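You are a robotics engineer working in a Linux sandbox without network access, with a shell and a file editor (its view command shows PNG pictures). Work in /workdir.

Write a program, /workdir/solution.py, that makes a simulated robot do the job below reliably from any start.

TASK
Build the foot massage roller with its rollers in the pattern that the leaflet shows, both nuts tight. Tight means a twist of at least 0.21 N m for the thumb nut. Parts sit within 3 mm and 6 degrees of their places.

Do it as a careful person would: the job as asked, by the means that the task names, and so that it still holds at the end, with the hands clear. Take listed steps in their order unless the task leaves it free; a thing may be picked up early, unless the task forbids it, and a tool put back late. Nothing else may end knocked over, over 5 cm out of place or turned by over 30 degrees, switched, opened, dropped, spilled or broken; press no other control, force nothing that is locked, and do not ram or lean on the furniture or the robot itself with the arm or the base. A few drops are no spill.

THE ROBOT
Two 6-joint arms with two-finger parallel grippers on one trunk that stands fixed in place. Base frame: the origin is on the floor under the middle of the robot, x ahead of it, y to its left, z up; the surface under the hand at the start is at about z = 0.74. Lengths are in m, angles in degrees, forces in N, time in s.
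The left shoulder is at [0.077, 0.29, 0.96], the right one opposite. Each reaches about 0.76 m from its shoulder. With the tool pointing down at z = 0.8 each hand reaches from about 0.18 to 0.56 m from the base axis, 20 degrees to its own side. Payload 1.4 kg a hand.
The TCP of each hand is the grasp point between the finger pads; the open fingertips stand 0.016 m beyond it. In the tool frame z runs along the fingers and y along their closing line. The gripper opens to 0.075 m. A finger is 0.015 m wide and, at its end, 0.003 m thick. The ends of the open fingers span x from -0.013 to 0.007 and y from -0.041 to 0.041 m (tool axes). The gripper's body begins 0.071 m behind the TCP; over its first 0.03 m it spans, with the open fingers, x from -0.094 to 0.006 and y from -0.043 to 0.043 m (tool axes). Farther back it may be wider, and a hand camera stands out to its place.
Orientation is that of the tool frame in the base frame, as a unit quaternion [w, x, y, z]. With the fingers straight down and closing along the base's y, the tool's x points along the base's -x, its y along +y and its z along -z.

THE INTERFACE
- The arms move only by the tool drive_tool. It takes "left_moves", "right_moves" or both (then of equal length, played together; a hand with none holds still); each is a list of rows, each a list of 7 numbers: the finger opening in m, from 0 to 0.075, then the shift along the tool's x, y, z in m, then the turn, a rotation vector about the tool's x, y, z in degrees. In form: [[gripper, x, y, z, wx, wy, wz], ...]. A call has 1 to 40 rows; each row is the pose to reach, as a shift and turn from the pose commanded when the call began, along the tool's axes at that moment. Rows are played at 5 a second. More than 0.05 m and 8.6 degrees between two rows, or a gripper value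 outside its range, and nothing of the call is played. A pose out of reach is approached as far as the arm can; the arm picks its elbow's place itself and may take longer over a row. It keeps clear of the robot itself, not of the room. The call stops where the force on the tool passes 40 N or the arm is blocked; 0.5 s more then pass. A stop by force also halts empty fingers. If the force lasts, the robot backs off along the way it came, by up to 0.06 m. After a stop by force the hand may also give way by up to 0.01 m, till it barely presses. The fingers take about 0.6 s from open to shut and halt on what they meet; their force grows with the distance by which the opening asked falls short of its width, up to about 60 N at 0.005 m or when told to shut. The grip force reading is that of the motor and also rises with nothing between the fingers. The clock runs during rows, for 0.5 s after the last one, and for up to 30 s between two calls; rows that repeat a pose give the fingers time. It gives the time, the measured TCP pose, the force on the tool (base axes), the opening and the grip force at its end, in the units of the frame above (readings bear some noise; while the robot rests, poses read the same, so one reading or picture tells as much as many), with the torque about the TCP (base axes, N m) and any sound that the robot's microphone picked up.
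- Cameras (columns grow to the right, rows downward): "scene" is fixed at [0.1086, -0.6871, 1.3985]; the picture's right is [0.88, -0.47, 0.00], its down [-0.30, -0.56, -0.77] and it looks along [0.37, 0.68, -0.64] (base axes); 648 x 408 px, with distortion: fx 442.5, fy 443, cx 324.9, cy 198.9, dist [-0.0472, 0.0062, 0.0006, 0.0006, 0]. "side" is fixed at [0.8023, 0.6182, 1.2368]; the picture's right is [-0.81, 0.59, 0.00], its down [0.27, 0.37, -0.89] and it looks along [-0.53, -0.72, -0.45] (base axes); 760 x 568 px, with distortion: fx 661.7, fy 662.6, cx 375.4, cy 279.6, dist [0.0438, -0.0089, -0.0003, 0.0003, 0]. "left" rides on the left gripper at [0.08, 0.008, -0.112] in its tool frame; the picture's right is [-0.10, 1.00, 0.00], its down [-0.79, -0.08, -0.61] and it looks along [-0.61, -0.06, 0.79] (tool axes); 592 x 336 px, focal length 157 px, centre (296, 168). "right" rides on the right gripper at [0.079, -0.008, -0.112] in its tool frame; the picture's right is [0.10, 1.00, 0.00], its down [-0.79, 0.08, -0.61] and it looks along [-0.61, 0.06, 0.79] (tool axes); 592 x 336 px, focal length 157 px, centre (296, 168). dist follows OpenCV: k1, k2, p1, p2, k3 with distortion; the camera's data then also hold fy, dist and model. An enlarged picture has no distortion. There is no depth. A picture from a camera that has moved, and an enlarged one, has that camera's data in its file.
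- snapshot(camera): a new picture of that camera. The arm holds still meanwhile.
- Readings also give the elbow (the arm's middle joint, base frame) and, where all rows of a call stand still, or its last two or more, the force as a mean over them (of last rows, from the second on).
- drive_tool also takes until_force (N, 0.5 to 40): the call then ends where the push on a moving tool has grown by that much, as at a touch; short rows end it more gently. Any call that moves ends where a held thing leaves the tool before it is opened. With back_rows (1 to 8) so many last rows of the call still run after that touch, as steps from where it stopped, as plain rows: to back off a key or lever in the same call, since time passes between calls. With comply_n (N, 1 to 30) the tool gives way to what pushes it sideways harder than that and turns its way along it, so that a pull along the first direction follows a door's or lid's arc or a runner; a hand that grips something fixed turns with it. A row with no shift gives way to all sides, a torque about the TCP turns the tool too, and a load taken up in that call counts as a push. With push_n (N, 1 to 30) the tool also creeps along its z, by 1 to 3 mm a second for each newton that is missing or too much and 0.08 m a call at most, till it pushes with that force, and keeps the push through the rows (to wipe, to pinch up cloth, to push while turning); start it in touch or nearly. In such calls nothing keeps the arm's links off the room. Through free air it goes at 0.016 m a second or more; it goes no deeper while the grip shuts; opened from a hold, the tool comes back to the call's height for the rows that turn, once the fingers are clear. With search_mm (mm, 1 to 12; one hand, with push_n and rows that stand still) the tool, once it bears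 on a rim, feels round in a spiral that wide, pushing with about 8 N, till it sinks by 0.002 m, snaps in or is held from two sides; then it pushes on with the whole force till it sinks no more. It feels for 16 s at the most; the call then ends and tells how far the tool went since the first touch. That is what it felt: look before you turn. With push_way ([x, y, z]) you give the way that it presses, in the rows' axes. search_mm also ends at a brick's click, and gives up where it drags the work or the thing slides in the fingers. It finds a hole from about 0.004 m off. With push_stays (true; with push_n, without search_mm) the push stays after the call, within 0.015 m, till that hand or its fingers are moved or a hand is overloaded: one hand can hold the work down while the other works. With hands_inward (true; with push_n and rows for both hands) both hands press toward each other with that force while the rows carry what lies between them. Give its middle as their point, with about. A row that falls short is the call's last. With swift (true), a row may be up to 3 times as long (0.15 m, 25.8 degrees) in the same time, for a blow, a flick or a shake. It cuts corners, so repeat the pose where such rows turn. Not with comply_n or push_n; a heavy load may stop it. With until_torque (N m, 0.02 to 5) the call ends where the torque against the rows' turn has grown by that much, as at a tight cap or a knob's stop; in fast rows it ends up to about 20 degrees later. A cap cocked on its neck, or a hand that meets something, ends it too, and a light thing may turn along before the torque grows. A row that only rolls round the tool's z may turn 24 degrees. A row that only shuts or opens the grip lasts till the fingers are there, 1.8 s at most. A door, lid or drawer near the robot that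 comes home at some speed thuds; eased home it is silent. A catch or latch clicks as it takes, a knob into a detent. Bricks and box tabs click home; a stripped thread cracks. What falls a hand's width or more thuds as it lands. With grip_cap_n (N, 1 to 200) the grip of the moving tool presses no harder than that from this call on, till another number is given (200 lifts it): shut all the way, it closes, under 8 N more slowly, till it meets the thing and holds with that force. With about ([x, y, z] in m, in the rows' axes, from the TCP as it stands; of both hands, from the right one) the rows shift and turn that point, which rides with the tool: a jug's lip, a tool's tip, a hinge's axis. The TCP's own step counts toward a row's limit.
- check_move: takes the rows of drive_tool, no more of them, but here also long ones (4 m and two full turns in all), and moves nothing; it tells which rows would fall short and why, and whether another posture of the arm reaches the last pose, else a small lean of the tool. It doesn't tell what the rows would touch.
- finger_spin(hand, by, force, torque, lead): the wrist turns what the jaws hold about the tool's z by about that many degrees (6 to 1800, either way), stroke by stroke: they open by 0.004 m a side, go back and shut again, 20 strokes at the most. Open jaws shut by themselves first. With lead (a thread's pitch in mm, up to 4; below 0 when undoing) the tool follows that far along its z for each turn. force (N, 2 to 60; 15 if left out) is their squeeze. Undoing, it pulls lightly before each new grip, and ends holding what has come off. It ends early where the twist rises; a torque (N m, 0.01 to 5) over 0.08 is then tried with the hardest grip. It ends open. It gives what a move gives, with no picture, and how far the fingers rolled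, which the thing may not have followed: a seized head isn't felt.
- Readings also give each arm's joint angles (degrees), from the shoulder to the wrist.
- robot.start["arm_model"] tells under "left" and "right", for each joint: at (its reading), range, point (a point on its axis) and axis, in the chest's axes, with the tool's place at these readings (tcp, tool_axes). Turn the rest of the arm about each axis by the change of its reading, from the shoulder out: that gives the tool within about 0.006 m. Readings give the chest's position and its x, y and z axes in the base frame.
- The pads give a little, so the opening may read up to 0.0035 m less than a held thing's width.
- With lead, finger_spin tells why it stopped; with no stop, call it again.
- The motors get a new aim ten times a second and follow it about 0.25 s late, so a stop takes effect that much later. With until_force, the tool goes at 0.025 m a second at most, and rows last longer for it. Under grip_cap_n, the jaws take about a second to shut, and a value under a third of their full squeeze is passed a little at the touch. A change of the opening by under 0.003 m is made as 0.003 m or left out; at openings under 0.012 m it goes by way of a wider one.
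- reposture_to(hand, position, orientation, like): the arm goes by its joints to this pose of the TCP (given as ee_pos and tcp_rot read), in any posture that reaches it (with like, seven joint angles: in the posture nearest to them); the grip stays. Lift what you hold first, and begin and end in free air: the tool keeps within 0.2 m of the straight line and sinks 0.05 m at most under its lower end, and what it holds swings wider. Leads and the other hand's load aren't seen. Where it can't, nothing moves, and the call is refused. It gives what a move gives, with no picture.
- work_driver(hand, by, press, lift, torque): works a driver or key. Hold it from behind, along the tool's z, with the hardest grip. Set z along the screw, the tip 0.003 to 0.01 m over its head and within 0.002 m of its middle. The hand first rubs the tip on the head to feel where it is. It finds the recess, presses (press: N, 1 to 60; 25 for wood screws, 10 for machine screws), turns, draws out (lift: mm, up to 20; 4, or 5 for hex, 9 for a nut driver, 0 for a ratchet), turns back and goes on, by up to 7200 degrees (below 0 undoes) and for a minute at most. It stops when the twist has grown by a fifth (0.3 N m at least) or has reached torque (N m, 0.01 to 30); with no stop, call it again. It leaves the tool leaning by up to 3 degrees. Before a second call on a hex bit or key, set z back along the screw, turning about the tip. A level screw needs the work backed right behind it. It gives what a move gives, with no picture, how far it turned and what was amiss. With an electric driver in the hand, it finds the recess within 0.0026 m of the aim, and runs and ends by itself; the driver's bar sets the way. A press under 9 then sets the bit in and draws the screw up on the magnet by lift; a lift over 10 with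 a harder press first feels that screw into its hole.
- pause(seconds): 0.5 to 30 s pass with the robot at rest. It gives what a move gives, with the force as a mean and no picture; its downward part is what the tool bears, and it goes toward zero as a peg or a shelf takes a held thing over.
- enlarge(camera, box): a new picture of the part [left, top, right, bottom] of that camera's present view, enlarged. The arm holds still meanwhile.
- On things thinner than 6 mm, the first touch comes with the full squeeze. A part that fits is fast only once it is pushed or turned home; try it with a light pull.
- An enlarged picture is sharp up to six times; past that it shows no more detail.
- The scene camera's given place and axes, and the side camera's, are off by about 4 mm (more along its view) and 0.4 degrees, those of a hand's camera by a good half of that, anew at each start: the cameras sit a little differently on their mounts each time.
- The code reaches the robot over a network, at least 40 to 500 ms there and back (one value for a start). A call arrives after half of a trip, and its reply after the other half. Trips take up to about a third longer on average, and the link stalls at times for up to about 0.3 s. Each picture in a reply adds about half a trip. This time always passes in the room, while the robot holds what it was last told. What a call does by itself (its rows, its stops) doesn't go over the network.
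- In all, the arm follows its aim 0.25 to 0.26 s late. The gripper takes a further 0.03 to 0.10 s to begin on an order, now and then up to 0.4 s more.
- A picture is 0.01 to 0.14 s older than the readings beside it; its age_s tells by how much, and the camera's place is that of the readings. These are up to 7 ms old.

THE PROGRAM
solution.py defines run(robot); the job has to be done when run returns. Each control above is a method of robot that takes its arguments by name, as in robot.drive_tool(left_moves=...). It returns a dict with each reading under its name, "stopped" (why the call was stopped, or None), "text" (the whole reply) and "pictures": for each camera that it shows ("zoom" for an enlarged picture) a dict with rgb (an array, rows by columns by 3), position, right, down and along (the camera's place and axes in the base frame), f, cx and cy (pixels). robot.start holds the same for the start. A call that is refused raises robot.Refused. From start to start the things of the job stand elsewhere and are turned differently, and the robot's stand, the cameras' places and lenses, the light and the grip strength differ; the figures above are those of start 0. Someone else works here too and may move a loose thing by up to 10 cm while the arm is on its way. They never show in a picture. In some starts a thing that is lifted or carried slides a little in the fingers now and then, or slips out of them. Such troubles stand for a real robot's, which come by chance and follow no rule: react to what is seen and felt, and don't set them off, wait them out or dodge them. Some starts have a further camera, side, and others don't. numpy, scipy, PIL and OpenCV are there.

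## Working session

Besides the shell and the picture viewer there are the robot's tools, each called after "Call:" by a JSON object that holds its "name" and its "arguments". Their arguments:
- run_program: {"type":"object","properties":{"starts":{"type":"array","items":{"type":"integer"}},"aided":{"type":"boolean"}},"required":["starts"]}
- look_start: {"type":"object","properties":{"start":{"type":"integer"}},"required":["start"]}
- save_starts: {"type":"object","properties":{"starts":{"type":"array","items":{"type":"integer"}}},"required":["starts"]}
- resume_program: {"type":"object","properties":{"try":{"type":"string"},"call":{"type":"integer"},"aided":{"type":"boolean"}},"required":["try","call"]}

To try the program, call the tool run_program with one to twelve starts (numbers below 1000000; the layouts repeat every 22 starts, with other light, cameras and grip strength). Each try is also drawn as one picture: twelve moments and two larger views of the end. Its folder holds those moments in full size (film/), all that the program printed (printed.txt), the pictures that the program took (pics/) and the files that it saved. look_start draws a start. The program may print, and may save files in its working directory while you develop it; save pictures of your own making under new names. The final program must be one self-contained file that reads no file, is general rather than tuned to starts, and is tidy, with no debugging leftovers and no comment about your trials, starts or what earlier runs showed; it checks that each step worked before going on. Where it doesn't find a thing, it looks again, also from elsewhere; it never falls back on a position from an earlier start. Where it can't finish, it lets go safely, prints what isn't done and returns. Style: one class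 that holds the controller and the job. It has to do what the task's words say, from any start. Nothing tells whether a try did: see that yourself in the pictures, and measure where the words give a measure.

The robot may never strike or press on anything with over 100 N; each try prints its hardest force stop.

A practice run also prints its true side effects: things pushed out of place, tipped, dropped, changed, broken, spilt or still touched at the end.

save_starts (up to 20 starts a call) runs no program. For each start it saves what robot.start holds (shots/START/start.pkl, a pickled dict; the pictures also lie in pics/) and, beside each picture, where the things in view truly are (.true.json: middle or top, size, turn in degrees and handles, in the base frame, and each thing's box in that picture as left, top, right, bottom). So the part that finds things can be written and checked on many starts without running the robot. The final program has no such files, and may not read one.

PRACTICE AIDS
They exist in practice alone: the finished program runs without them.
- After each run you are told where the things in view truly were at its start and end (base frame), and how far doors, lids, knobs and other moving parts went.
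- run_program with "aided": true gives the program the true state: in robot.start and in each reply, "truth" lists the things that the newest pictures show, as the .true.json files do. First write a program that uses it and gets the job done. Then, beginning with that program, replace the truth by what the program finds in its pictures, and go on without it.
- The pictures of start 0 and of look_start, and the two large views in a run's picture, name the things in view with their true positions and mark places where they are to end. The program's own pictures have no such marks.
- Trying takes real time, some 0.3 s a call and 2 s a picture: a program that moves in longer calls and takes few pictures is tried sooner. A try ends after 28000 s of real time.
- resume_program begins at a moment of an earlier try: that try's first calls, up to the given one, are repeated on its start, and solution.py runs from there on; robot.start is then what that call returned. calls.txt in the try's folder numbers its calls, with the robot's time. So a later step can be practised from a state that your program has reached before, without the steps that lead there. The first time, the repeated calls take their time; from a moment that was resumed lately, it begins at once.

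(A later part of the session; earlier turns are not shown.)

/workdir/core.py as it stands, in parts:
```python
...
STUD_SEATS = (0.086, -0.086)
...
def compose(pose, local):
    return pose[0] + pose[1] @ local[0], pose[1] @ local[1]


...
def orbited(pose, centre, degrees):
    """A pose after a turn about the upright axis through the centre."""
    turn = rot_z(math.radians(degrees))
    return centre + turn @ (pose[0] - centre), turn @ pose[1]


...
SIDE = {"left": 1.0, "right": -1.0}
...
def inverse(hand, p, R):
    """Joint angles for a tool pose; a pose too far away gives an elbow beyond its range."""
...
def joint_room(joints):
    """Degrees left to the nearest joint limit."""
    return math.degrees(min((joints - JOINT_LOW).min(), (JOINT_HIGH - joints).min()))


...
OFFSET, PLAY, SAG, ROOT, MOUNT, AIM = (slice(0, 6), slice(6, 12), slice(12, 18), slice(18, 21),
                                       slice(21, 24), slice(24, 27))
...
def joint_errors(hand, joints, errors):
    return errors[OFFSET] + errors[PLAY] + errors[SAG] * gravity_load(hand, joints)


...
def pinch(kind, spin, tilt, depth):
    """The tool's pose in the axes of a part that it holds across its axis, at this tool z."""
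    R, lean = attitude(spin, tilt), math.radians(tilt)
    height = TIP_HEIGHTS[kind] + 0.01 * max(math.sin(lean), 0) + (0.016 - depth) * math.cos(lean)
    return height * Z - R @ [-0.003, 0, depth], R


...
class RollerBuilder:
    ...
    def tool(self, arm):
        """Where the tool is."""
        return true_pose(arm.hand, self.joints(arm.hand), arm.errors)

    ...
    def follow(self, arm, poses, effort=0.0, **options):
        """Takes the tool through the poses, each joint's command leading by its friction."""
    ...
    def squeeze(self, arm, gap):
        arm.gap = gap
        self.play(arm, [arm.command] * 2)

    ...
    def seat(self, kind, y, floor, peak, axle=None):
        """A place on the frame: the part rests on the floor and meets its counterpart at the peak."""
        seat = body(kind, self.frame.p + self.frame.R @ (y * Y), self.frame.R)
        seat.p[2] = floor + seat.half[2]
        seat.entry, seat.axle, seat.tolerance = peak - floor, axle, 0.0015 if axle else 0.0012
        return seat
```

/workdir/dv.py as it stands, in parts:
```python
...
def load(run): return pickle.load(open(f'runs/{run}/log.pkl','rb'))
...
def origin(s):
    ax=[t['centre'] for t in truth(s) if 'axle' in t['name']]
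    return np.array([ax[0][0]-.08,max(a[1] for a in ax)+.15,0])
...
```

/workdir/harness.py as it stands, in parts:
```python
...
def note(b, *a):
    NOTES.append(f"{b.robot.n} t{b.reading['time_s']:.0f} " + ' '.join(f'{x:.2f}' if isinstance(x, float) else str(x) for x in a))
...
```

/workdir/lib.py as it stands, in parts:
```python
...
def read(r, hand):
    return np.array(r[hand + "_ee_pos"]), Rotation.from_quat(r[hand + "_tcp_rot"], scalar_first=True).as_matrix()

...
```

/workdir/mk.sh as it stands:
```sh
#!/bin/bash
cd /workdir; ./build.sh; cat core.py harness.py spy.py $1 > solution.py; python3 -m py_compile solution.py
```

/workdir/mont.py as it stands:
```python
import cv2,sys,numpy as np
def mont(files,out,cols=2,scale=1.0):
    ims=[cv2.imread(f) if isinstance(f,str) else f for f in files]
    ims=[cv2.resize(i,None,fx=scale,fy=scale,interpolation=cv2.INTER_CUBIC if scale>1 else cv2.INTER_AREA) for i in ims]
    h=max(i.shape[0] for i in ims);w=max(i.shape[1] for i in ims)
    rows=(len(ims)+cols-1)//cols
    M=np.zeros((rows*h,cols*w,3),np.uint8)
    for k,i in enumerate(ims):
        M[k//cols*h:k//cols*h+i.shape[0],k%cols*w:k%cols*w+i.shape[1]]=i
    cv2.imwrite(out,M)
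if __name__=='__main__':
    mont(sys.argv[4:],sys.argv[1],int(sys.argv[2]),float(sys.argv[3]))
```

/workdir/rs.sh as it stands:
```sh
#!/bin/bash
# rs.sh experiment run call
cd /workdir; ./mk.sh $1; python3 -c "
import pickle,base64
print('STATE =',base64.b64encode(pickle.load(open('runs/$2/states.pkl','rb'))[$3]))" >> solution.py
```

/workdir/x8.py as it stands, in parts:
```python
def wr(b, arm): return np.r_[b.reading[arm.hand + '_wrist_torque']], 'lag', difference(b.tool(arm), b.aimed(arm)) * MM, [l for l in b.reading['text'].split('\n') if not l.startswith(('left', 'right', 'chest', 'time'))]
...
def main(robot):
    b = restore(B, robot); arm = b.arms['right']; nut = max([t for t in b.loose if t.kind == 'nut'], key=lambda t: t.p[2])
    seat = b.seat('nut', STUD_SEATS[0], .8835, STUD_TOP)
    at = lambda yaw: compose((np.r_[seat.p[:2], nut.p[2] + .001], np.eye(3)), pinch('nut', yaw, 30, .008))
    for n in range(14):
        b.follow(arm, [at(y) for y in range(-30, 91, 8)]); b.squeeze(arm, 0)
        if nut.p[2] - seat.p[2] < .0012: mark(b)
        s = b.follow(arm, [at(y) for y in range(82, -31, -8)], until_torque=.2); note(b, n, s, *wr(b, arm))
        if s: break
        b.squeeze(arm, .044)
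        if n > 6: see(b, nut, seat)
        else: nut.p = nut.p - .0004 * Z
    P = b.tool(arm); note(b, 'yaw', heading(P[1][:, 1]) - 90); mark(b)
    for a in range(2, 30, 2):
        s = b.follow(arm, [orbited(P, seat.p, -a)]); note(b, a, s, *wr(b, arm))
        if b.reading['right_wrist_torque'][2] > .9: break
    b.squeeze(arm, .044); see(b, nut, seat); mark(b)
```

```bash
cd /workdir && cat runs/021_start0/notes.txt | cut -c1-260
```

```text
3 t306 0 None [0.   0.07 0.08] lag [ 0.16  0.9   1.61 -0.18 -0.36  0.66] []
7 t319 1 None [-0.05  0.01  0.1 ] lag [ 0.69  0.53  1.59 -0.2  -0.34  0.66] []
11 t332 2 None [-0.19  0.04  0.1 ] lag [ 0.19  0.29  2.3  -0.41 -0.53  0.65] []
15 t346 3 None [0.07 0.02 0.06] lag [ 1.05  1.2   1.19 -0.06 -0.19  0.31] []
19 t358 4 None [-0.03  0.06  0.06] lag [ 0.35  0.91  1.42  0.05 -0.23  0.27] []
23 t371 5 None [-0.13  0.03  0.04] lag [ 1.24  0.23  1.87 -0.2  -0.25  0.86] []
27 t385 6 None [-0.08  0.02  0.06] lag [ 0.3   0.4   2.81 -0.28 -0.4   0.69] []
31 t397 7 None [-0.15  0.06  0.04] lag [ 0.54  0.9   2.27 -0.32 -0.38  0.84] []
36 t399 NUT [0.61 0.63 1.04] [ 0.04 -0.73] 116 0.88
38 t407 MARK 
39 t412 8 None [-0.13  0.08  0.08] lag [ 0.77  0.22  1.45 -0.45 -0.31  1.04] []
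44 t414 NUT [0.32 0.55 0.63] [ 0.14 -0.54] 114 0.92
46 t421 MARK 
47 t423 9 stopped in row 3 (right hand): the torque grew by the amount asked; the commanded pose is now the measured one [ 0.09 -0.03 -0.07] lag [0. 0. 0. 0. 0. 0.] ['stopped in row 3 (right hand): the torque grew by the amount asked; the commanded pose is now
47 t423 yaw 79.60
47 t423 MARK 
48 t424 2 None [0.03 0.09 0.14] lag [ 0.14  0.32  0.56 -0.08  0.05  1.12] []
49 t425 4 None [-0.07  0.13  0.25] lag [ 0.23 -0.06  0.59 -0.08 -0.3   1.74] []
50 t426 6 None [-0.03  0.14  0.25] lag [ 0.33 -0.11  0.54 -0.19 -0.24  2.03] []
51 t427 8 None [-0.04  0.06  0.38] lag [ 0.24 -0.1   0.64 -0.39 -0.25  2.29] []
52 t428 10 None [-0.04  0.09  0.35] lag [-0.05 -0.21  0.73 -0.3  -0.47  2.45] []
53 t430 12 None [-0.05  0.13  0.35] lag [ 0.01  0.19  0.82 -0.15 -0.44  2.38] []
54 t431 14 None [0.   0.09 0.34] lag [ 0.45  0.5   0.79 -0.23 -0.18  2.52] []
55 t432 16 None [-0.01  0.09  0.26] lag [-0.1   0.71  0.71 -0.06 -0.41  2.  ] []
56 t433 18 None [0.02 0.12 0.31] lag [ 0.4   0.92  0.67 -0.1  -0.28  2.24] []
57 t434 20 None [-0.06  0.    0.42] lag [ 0.52  0.98  0.74 -0.3  -0.3   2.7 ] []
58 t435 22 None [-0.07  0.2   0.5 ] lag [ 0.54  0.88  0.5  -0.21 -0.56  2.99] []
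59 t436 24 None [-0.06  0.19  0.51] lag [ 1.03  0.92  0.84 -0.34 -0.48  3.17] []
60 t438 26 None [0.02 0.09 0.52] lag [ 0.92  0.82  0.85 -0.31 -0.59  3.31] []
61 t439 28 None [-0.07  0.14  0.53] lag [ 0.25  1.04  0.87 -0.37 -0.85  3.77] []
66 t440 NUT [0.85 0.47 0.55] [-0.5  -0.34] 135 0.84
66 t440 MARK 
```

```bash
cd /workdir && python3 - <<'E'
s=open('x8.py').read()
i=s.index('    for n in range(14)')
s=s[:i]+'''    b.follow(arm, [at(y) for y in (56, 60)]); b.squeeze(arm, 0); P = b.tool(arm)
    for a in (*range(-2, -9, -2), *range(-4, 90, 5)):
        s = b.follow(arm, [orbited(P, seat.p, -a)]); note(b, a, s, *wr(b, arm))
        if b.reading['right_wrist_torque'][2] > 1.3: break
'''
open('x9.py','w').write(s)
E
./rs.sh x9.py 021_start0 66; tail -1 runs/021_start0/calls.txt
```

```text
250 441.6 s enlarge
```

Call:
{"name": "resume_program", "arguments": {"try": "021_start0", "call": 250, "aided": true}}

```text
start 0: the program ran to its end; ended at 471 s after 25 calls; force stops 0; side effects: none; picture: runs/022_start0/film.png
truly, at the start (base frame, m): roller axle middle [0.53, -0.22, 0.814], turned -90.0 degrees; roller axle middle [0.53, -0.268, 0.814], turned -90.0 degrees; roller axle middle [0.53, -0.316, 0.814], turned -90.0 degrees; roller axle middle [0.53, -0.364, 0.814], turned -90.0 degrees; ribbed roller middle [0.478, 0.2, 0.768], turned 120.0 degrees; fluted roller middle [0.299, 0.296, 0.754], turned -176.0 degrees; fluted roller middle [0.333, -0.257, 0.768], turned 62.0 degrees; ribbed roller middle [0.522, 0.054, 0.768], turned -93.0 degrees; knobbly roller middle [0.344, 0.223, 0.768], turned -3.0 degrees; knobbly roller middle [0.392, 0.073, 0.768], turned 34.0 degrees; knobbly roller middle [0.386, -0.361, 0.768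], turned 177.0 degrees; knobbly roller middle [0.591, 0.201, 0.754], turned -93.0 degrees; ribbed roller middle [0.34, 0.158, 0.768], turned -90.0 degrees; fluted roller middle [0.503, 0.247, 0.768], turned -5.0 degrees; fluted roller middle [0.45, -0.236, 0.768], turned -90.0 degrees; ribbed roller middle [0.522, 0.102, 0.768], turned -12.0 degrees
truly, at the end (base frame, m): roller axle middle [0.53, -0.22, 0.814], turned -90.0 degrees; roller axle middle [0.53, -0.268, 0.814], turned -90.0 degrees; roller axle middle [0.53, -0.316, 0.814], turned -90.0 degrees; roller axle middle [0.53, -0.364, 0.814], turned -90.0 degrees; ribbed roller middle [0.478, 0.2, 0.768], turned 120.0 degrees; fluted roller middle [0.299, 0.296, 0.754], turned -176.0 degrees; fluted roller middle [0.333, -0.257, 0.768], turned 62.0 degrees; ribbed roller middle [0.522, 0.054, 0.768], turned -93.0 degrees; knobbly roller middle [0.344, 0.223, 0.768], turned -3.0 degrees; knobbly roller middle [0.392, 0.073, 0.768], turned 34.0 degrees; knobbly roller middle [0.386, -0.361, 0.768], turned 177.0 degrees; knobbly roller middle [0.591, 0.201, 0.754], turned -93.0 degrees; ribbed roller middle [0.34, 0.158, 0.768], turned -90.0 degrees; fluted roller middle [0.503, 0.247, 0.768], turned -5.0 degrees; fluted roller middle [0.45, -0.236, 0.768], turned -90.0 degrees; ribbed roller middle [0.522, 0.102, 0.768], turned -12.0 degrees
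calls 25 real 173 cpu 1
```

```bash
cd /workdir && cat runs/022_start0/notes.txt | cut -c1-160
```

```text
3 t446 -2 None [ 0.17  0.03 -0.32] lag [ 0.5   0.13 -0.22  0.08  0.36 -1.4 ] []
4 t447 -4 None [ 0.08  0.05 -0.48] lag [ 1.   -0.06 -0.44  0.11  0.56 -2.43] []
5 t448 -6 None [ 0.06  0.01 -0.46] lag [ 0.87 -0.03 -0.46  0.11  0.56 -2.34] []
6 t449 -8 None [ 0.05 -0.02 -0.39] lag [ 0.72  0.12 -0.47  0.12  0.54 -1.67] []
7 t450 -4 None [0.   0.13 0.12] lag [-0.42  1.3   0.49 -0.02  0.24  1.17] []
8 t451 1 None [-0.01  0.04  0.4 ] lag [ 0.16  1.25  0.76 -0.12 -0.38  2.78] []
9 t453 6 None [-0.06  0.05  0.43] lag [-0.05  0.96  0.57 -0.31 -0.75  3.2 ] []
10 t454 11 None [-0.07  0.14  0.6 ] lag [-0.17  1.51  0.52 -0.41 -0.51  4.07] []
11 t455 16 None [-0.07  0.17  0.69] lag [-0.1   1.16  0.73 -0.68 -0.51  4.38] []
12 t456 21 None [-0.09  0.11  0.79] lag [-0.06  0.86  0.81 -0.7  -0.72  5.12] []
13 t457 26 None [-0.01  0.01  0.92] lag [-1.3   1.36  0.12 -1.14 -0.66  5.63] []
14 t458 31 None [0.   0.   0.86] lag [-1.61  1.16  0.62 -1.26 -0.45  5.4 ] []
15 t460 36 None [-0.03  0.01  0.65] lag [-1.38  0.62  0.62 -1.1  -0.09  4.41] []
16 t461 41 None [ 0.02 -0.06  0.39] lag [-0.65  0.51  0.76 -0.59  0.05  2.98] []
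17 t462 46 None [ 0.03 -0.04  0.3 ] lag [ 0.55  1.34  0.77 -0.63 -0.28  2.08] []
18 t463 51 None [0.08 0.   0.5 ] lag [ 0.38  0.95  0.88 -0.58 -0.09  3.35] []
19 t464 56 None [0.11 0.09 0.76] lag [-1.8   0.99  0.96 -0.98  0.32  4.64] []
20 t465 61 None [0.15 0.19 0.81] lag [-3.91  0.69  1.54 -0.85  1.19  5.13] []
21 t466 66 None [0.09 0.02 0.6 ] lag [-3.3   0.18  1.69 -1.07  0.89  4.02] []
22 t468 71 None [0.13 0.03 0.3 ] lag [-0.86 -1.32  2.02 -0.65  0.41  2.19] []
23 t469 76 None [0.17 0.08 0.48] lag [-0.18 -1.82  1.98 -0.92  0.32  2.9 ] []
24 t470 81 None [0.1  0.02 0.52] lag [ 0.6  -2.52  1.57 -1.23  0.11  2.84] []
25 t471 86 stopped in row 2 (right hand): the held thing left the tool; the commanded pose is now the measured one [0.   0.01 0.  ] lag [0. 0. 0. 0. 0. 0.] ['st
```

```bash
cd /workdir && cat tmp/p1.py | head -20; cat > tmp/r5.py <<'E'
from dv import *
for s in range(22):
    o=origin(s);out=[]
    for off in (0,.03,.06):
        best=[]
        for h in SIDE:
            for yaw in (90,-90):
                for tilt in range(-30,81,10):
                    f=lambda p:joint_room(inverse(h,*compose((p+SIDE[h]*off*Y,np.eye(3)),pinch('rail',yaw,tilt,.008))))
                    best.append((round(min(f(o+.8755*Z),f(o+.918*Z),f(o+[-.11,-.01,.76]),f(o+[-.11,-.01,.81]))),h[0],yaw,tilt))
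        out.append(max(best))
    nut=[]
    for y in STUD_SEATS:
        best=[]
        for h in SIDE:
            for tilt in range(0,51,10):
                ok=''.join('01'[joint_room(inverse(h,*compose((o+[0,y,.898],np.eye(3)),pinch('nut',yaw,tilt,.008))))>8] for yaw in range(-180,181,5))
                best.append((5*max(map(len,ok.split('0')))-5,h[0],tilt))
        nut.append(max(best))
    print(s,o[:2],*out,'|',*nut)
E
./py tmp/r5.py
```

```text
from dv import *
def world(s):
    st=pickle.load(open(f'shots/{s}/start.pkl','rb'))
    b=RollerBuilder(Record(start=st));o=origin(s)
    b.fixture=F=fixture(o);b.frame,b.board,b.rack=F
    b.loose=true_things(s,F)+[body('rail',o+[-.09,-.01,BOARD_Z+.008])]
    b.furniture.append(body('leaflet',o+[.17,0,.742],rot_y(-math.radians(60))))
    return b,o
def desc(h):
    j=inverse(h.arm.hand,*h.pose);return f"{h.arm.hand[0]}{h.style} c{h.cost:.1f} lift{h.lift*1e3:.0f} yaw{heading(h.pose[1][:,1])-90:.0f}"
if __name__=='__main__':
  for s in map(int,sys.argv[1:]):
    b,o=world(s);t0=time.time()
    b.built=[body('axle',o+[0,y,.82]) for y in AXLE_SEATS]
    S=[b.holds(body('ribbed',o+[0,y,.786]),[.12,*np.arange(.096,-.001,-.012)]) for y in AXLE_SEATS[:2]]
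    print(s,o[:2],round(time.time()-t0,1),[desc(min(H.values(),key=lambda h:h.cost)) for H in S],sorted({k[1][0] for k in S[0] if k[0]=='left'}))
    out=[]
    for t in b.loose:
        if t.kind not in ROLLERS: continue
        H=b.holds(t,[.05,0]);K=H.keys()&S[0].keys()
0 [ 0.45 -0.07] (43, 'l', -90, 50) (47, 'l', -90, 50) (45, 'l', -90, 50) | (155, 'l', 50) (230, 'r', 0)
1 [ 0.4  -0.02] (47, 'l', -90, 40) (42, 'l', -90, 40) (38, 'l', -90, 40) | (225, 'l', 0) (230, 'r', 0)
2 [0.45 0.08] (41, 'r', 90, 60) (47, 'r', 90, 50) (46, 'r', 90, 50) | (225, 'l', 0) (155, 'r', 50)
3 [ 0.45 -0.07] (43, 'l', -90, 50) (47, 'l', -90, 50) (45, 'l', -90, 50) | (155, 'l', 50) (230, 'r', 0)
4 [0.4  0.03] (46, 'r', 90, 40) (41, 'r', 90, 40) (37, 'r', 90, 40) | (225, 'l', 0) (225, 'r', 0)
5 [ 0.4  -0.12] (49, 'l', -90, 50) (52, 'l', -90, 50) (48, 'l', -90, 40) | (215, 'r', 10) (230, 'r', 0)
6 [0.5  0.08] (35, 'r', 90, 60) (37, 'r', 90, 60) (35, 'r', 90, 60) | (190, 'l', 10) (140, 'r', 50)
7 [ 0.4  -0.12] (49, 'l', -90, 50) (52, 'l', -90, 50) (48, 'l', -90, 40) | (215, 'r', 10) (230, 'r', 0)
8 [0.55 0.03] (26, 'r', 90, 70) (24, 'r', 90, 70) (23, 'r', 90, 60) | (140, 'l', 50) (130, 'r', 50)
9 [ 0.5  -0.07] (37, 'l', -90, 60) (37, 'l', -90, 60) (35, 'l', -90, 60) | (145, 'l', 50) (185, 'r', 10)
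10 [0.45 0.08] (41, 'r', 90, 60) (47, 'r', 90, 50) (46, 'r', 90, 50) | (225, 'l', 0) (155, 'r', 50)
11 [ 0.5  -0.02] (36, 'r', 90, 50) (38, 'r', 90, 50) (38, 'l', -90, 50) | (155, 'l', 50) (160, 'r', 30)
12 [ 0.5  -0.12] (35, 'l', -90, 70) (33, 'l', -90, 60) (38, 'l', -90, 60) | (145, 'r', 50) (215, 'r', 10)
13 [ 0.45 -0.02] (46, 'l', -90, 50) (44, 'l', -90, 50) (43, 'l', -90, 50) | (200, 'l', 10) (215, 'r', 10)
14 [ 0.4  -0.12] (49, 'l', -90, 50) (52, 'l', -90, 50) (48, 'l', -90, 40) | (215, 'r', 10) (230, 'r', 0)
15 [ 0.4  -0.12] (49, 'l', -90, 50) (52, 'l', -90, 50) (48, 'l', -90, 40) | (215, 'r', 10) (230, 'r', 0)
16 [0.5  0.03] (37, 'l', -90, 50) (37, 'l', -90, 50) (37, 'r', 90, 50) | (160, 'l', 30) (150, 'r', 50)
17 [ 0.4  -0.12] (49, 'l', -90, 50) (52, 'l', -90, 50) (48, 'l', -90, 40) | (215, 'r', 10) (230, 'r', 0)
18 [0.55 0.03] (26, 'r', 90, 70) (24, 'r', 90, 70) (23, 'r', 90, 60) | (140, 'l', 50) (130, 'r', 50)
19 [0.45 0.03] (46, 'r', 90, 50) (45, 'r', 90, 50) (42, 'r', 90, 50) | (220, 'l', 10) (190, 'r', 10)
20 [ 0.45 -0.12] (44, 'l', -90, 60) (42, 'l', -90, 60) (45, 'l', -90, 50) | (160, 'r', 50) (225, 'r', 0)
21 [ 0.4  -0.02] (47, 'l', -90, 40) (42, 'l', -90, 40) (38, 'l', -90, 40) | (225, 'l', 0) (230, 'r', 0)
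```

```bash
cd /workdir && cat > tmp/r5.py <<'E'
from dv import *
for s in (18,6,16,12):
    o=origin(s);print(s,o)
    for off in (0,.03,.06):
        for h in SIDE:
            yaw=-90*SIDE[h]
            f=lambda p,tilt:round(joint_room(inverse(h,*compose((p+SIDE[h]*off*Y,np.eye(3)),pinch('rail',yaw,tilt,.008)))))
            if s==18 or off==0: print(' rail',off,h,[f(o+.918*Z,t) for t in (10,20,30,40,45,50)])
    for y in STUD_SEATS:
        for h in SIDE:
            best=[]
            for tilt in (10,20,30,40,45,50):
                ok=''.join('01'[joint_room(inverse(h,*compose((o+[0,y,.898],np.eye(3)),pinch('nut',yaw,tilt,.008))))>8] for yaw in range(-180,181,5))
                best.append(5*max(map(len,ok.split('0')))-5)
            print(' nut',y,h,best)
E
./py tmp/r5.py
```

```text
18 [0.55 0.03 0.  ]
 rail 0 left [-18, -18, -18, -18, -5, 7]
 rail 0 right [-18, -18, -18, -18, -18, -18]
 rail 0.03 left [-18, -18, -18, -17, 2, 11]
 rail 0.03 right [-18, -18, -18, -18, -18, 1]
 rail 0.06 left [-18, -18, -18, -3, 6, 13]
 rail 0.06 right [-18, -18, -18, -18, -5, 7]
 nut 0.086 left [-5, 60, 120, 135, 140, 140]
 nut 0.086 right [-5, -5, -5, -5, 20, 60]
 nut -0.086 left [-5, -5, -5, 55, 75, 90]
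 nut -0.086 right [-5, -5, 85, 115, 125, 130]
6 [0.5  0.08 0.  ]
 rail 0 left [-18, 9, 19, 27, 30, 34]
 rail 0 right [-18, -18, -18, -18, 7, 19]
 nut 0.086 left [190, 175, 165, 165, 165, 160]
 nut 0.086 right [-5, -5, -5, -5, 25, 55]
 nut -0.086 left [-5, -5, 100, 125, 130, 130]
 nut -0.086 right [-5, 25, 110, 130, 135, 140]
16 [0.5  0.03 0.  ]
 rail 0 left [-18, -18, 12, 26, 32, 37]
 rail 0 right [-18, -18, -18, 13, 22, 30]
 nut 0.086 left [135, 155, 160, 155, 155, 155]
 nut 0.086 right [-5, -5, -5, 55, 75, 90]
 nut -0.086 left [-5, -5, 50, 100, 110, 120]
 nut -0.086 right [-5, 120, 145, 150, 150, 150]
12 [ 0.5  -0.12  0.  ]
 rail 0 left [-18, -18, -18, -18, -18, 3]
 rail 0 right [4, 12, 18, 24, 26, 29]
 nut 0.086 left [-5, -5, 75, 115, 120, 125]
 nut 0.086 right [-5, 90, 130, 140, 145, 145]
 nut -0.086 left [-5, -5, -5, -5, -5, -5]
 nut -0.086 right [215, 185, 175, 165, 165, 165]
```

```bash
cd /workdir && cat > tmp/r5.py <<'E'
from dv import *
st=pickle.load(open(f'shots/18/start.pkl','rb'))
m=st['arm_model']['left'];print([j['range'] for j in m['joints']] if 'joints' in m else m)
for s in (18,8):
  o=origin(s);print(s,o*1e3)
  for off in (.06,.07,.08,.086):
    h='left';yaw=-90
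    f=lambda p,tilt,d:round(np.degrees(inverse(h,*compose((p+SIDE[h]*off*Y,np.eye(3)),pinch('rail',yaw,tilt,d))))[2])
    print(' rail',off,[[f(o+z*Z,t,.008) for t in (36,40,42,44)] for z in (.904,.91)],np.degrees(inverse(h,*compose((o+.904*Z+off*Y,np.eye(3)),pinch('rail',yaw,40,.008)))))
import zlib
for r in glob.glob('runs/01[69]*/states.pkl'):
    S=pickle.load(open(r,'rb'));d=pickle.loads(zlib.decompress(S[max(S)]));a=d['arms']['left'];print(r[5:16],np.degrees(joint_errors('left',inverse(h,*compose((o+.904*Z+off*Y,np.eye(3)),pinch('rail',yaw,40,.008))),a.errors)),a.errors[ROOT]*1e3)
E
./py tmp/r5.py
```

```text
{'at': [2.68, 5.14, 0.0, 98.94, 75.8, 90.57, 2.63], 'range': [[-148.0, 173.0], [-88.0, 118.0], [0.0, 0.0], [2.0, 175.0], [-88.0, 88.0], [2.0, 178.0], [-118.0, 118.0]], 'point': [[0.06, 0.3, -0.0409], [0.08, 0.299, 0.0], [0.08, 0.299, 0.0], [0.1036, 0.2979, 0.2629], [0.3556, 0.2862, 0.2615], [0.3952, 0.2843, 0.1876], [0.3558, 0.2865, 0.1522]], 'axis': [[0.0, 0.0, -1.0], [0.0467, 0.9989, 0.0], [0.0, 0.0, 0.0], [0.0467, 0.9989, 0.0], [0.0467, 0.9989, 0.0], [0.9989, -0.0467, 0.002], [-0.0024, -0.0099, 0.9999]], 'slides': [False, False, False, False, False, False, False], 'tcp': [0.3121, 0.2879, 0.0211], 'tool_axes': [[-1.0, 0.0007, -0.0024], [0.0007, 1.0, 0.0099], [0.0024, 0.0099, -0.9999]]}
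18 [550.  30.   0.]
 rail 0.06 [[-61, -54, -51, -48], [-66, -56, -53, -50]] [-14.79  57.54 -53.62 -16.01 -38.43 -70.98]
 rail 0.07 [[-59, -52, -50, -47], [-63, -55, -52, -49]] [-13.69  56.82 -52.3  -15.75 -38.65 -72.36]
 rail 0.08 [[-57, -51, -49, -47], [-60, -54, -51, -49]] [-12.58  56.23 -51.25 -15.34 -38.85 -73.76]
 rail 0.086 [[-56, -51, -49, -47], [-59, -53, -51, -48]] [-11.91  55.94 -50.73 -15.04 -38.97 -74.6 ]
8 [550.  30.   0.]
 rail 0.06 [[-61, -54, -51, -48], [-66, -56, -53, -50]] [-14.79  57.54 -53.62 -16.01 -38.43 -70.98]
 rail 0.07 [[-59, -52, -50, -47], [-63, -55, -52, -49]] [-13.69  56.82 -52.3  -15.75 -38.65 -72.36]
 rail 0.08 [[-57, -51, -49, -47], [-60, -54, -51, -49]] [-12.58  56.23 -51.25 -15.34 -38.85 -73.76]
 rail 0.086 [[-56, -51, -49, -47], [-59, -53, -51, -48]] [-11.91  55.94 -50.73 -15.04 -38.97 -74.6 ]
019_start17 [ 1.34  0.27 -0.69 -2.19  0.75  1.99] [-22.17  -8.44   1.27]
019_start18 [-0.21 -0.35 -0.24  1.12  1.18 -3.11] [ 0.27 -9.74 -2.62]
016_start2/ [ 0.04  0.4   0.35  0.55 -0.05  4.14] [2.3  4.02 2.99]
016_start18 [-0.47  0.05  0.07  0.49  1.09 -2.89] [-0.93 -7.97  0.88]
019_start0/ [-0.66  0.2   0.3   0.33  2.52  3.67] [3.55 0.4  3.18]
016_start0/ [-0.69  0.36  0.45  0.06  2.47  3.66] [3.42 1.19 4.33]
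016_start17 [ 1.28  0.18 -0.6  -2.14  0.68  2.03] [-20.97  -8.51   0.79]
```

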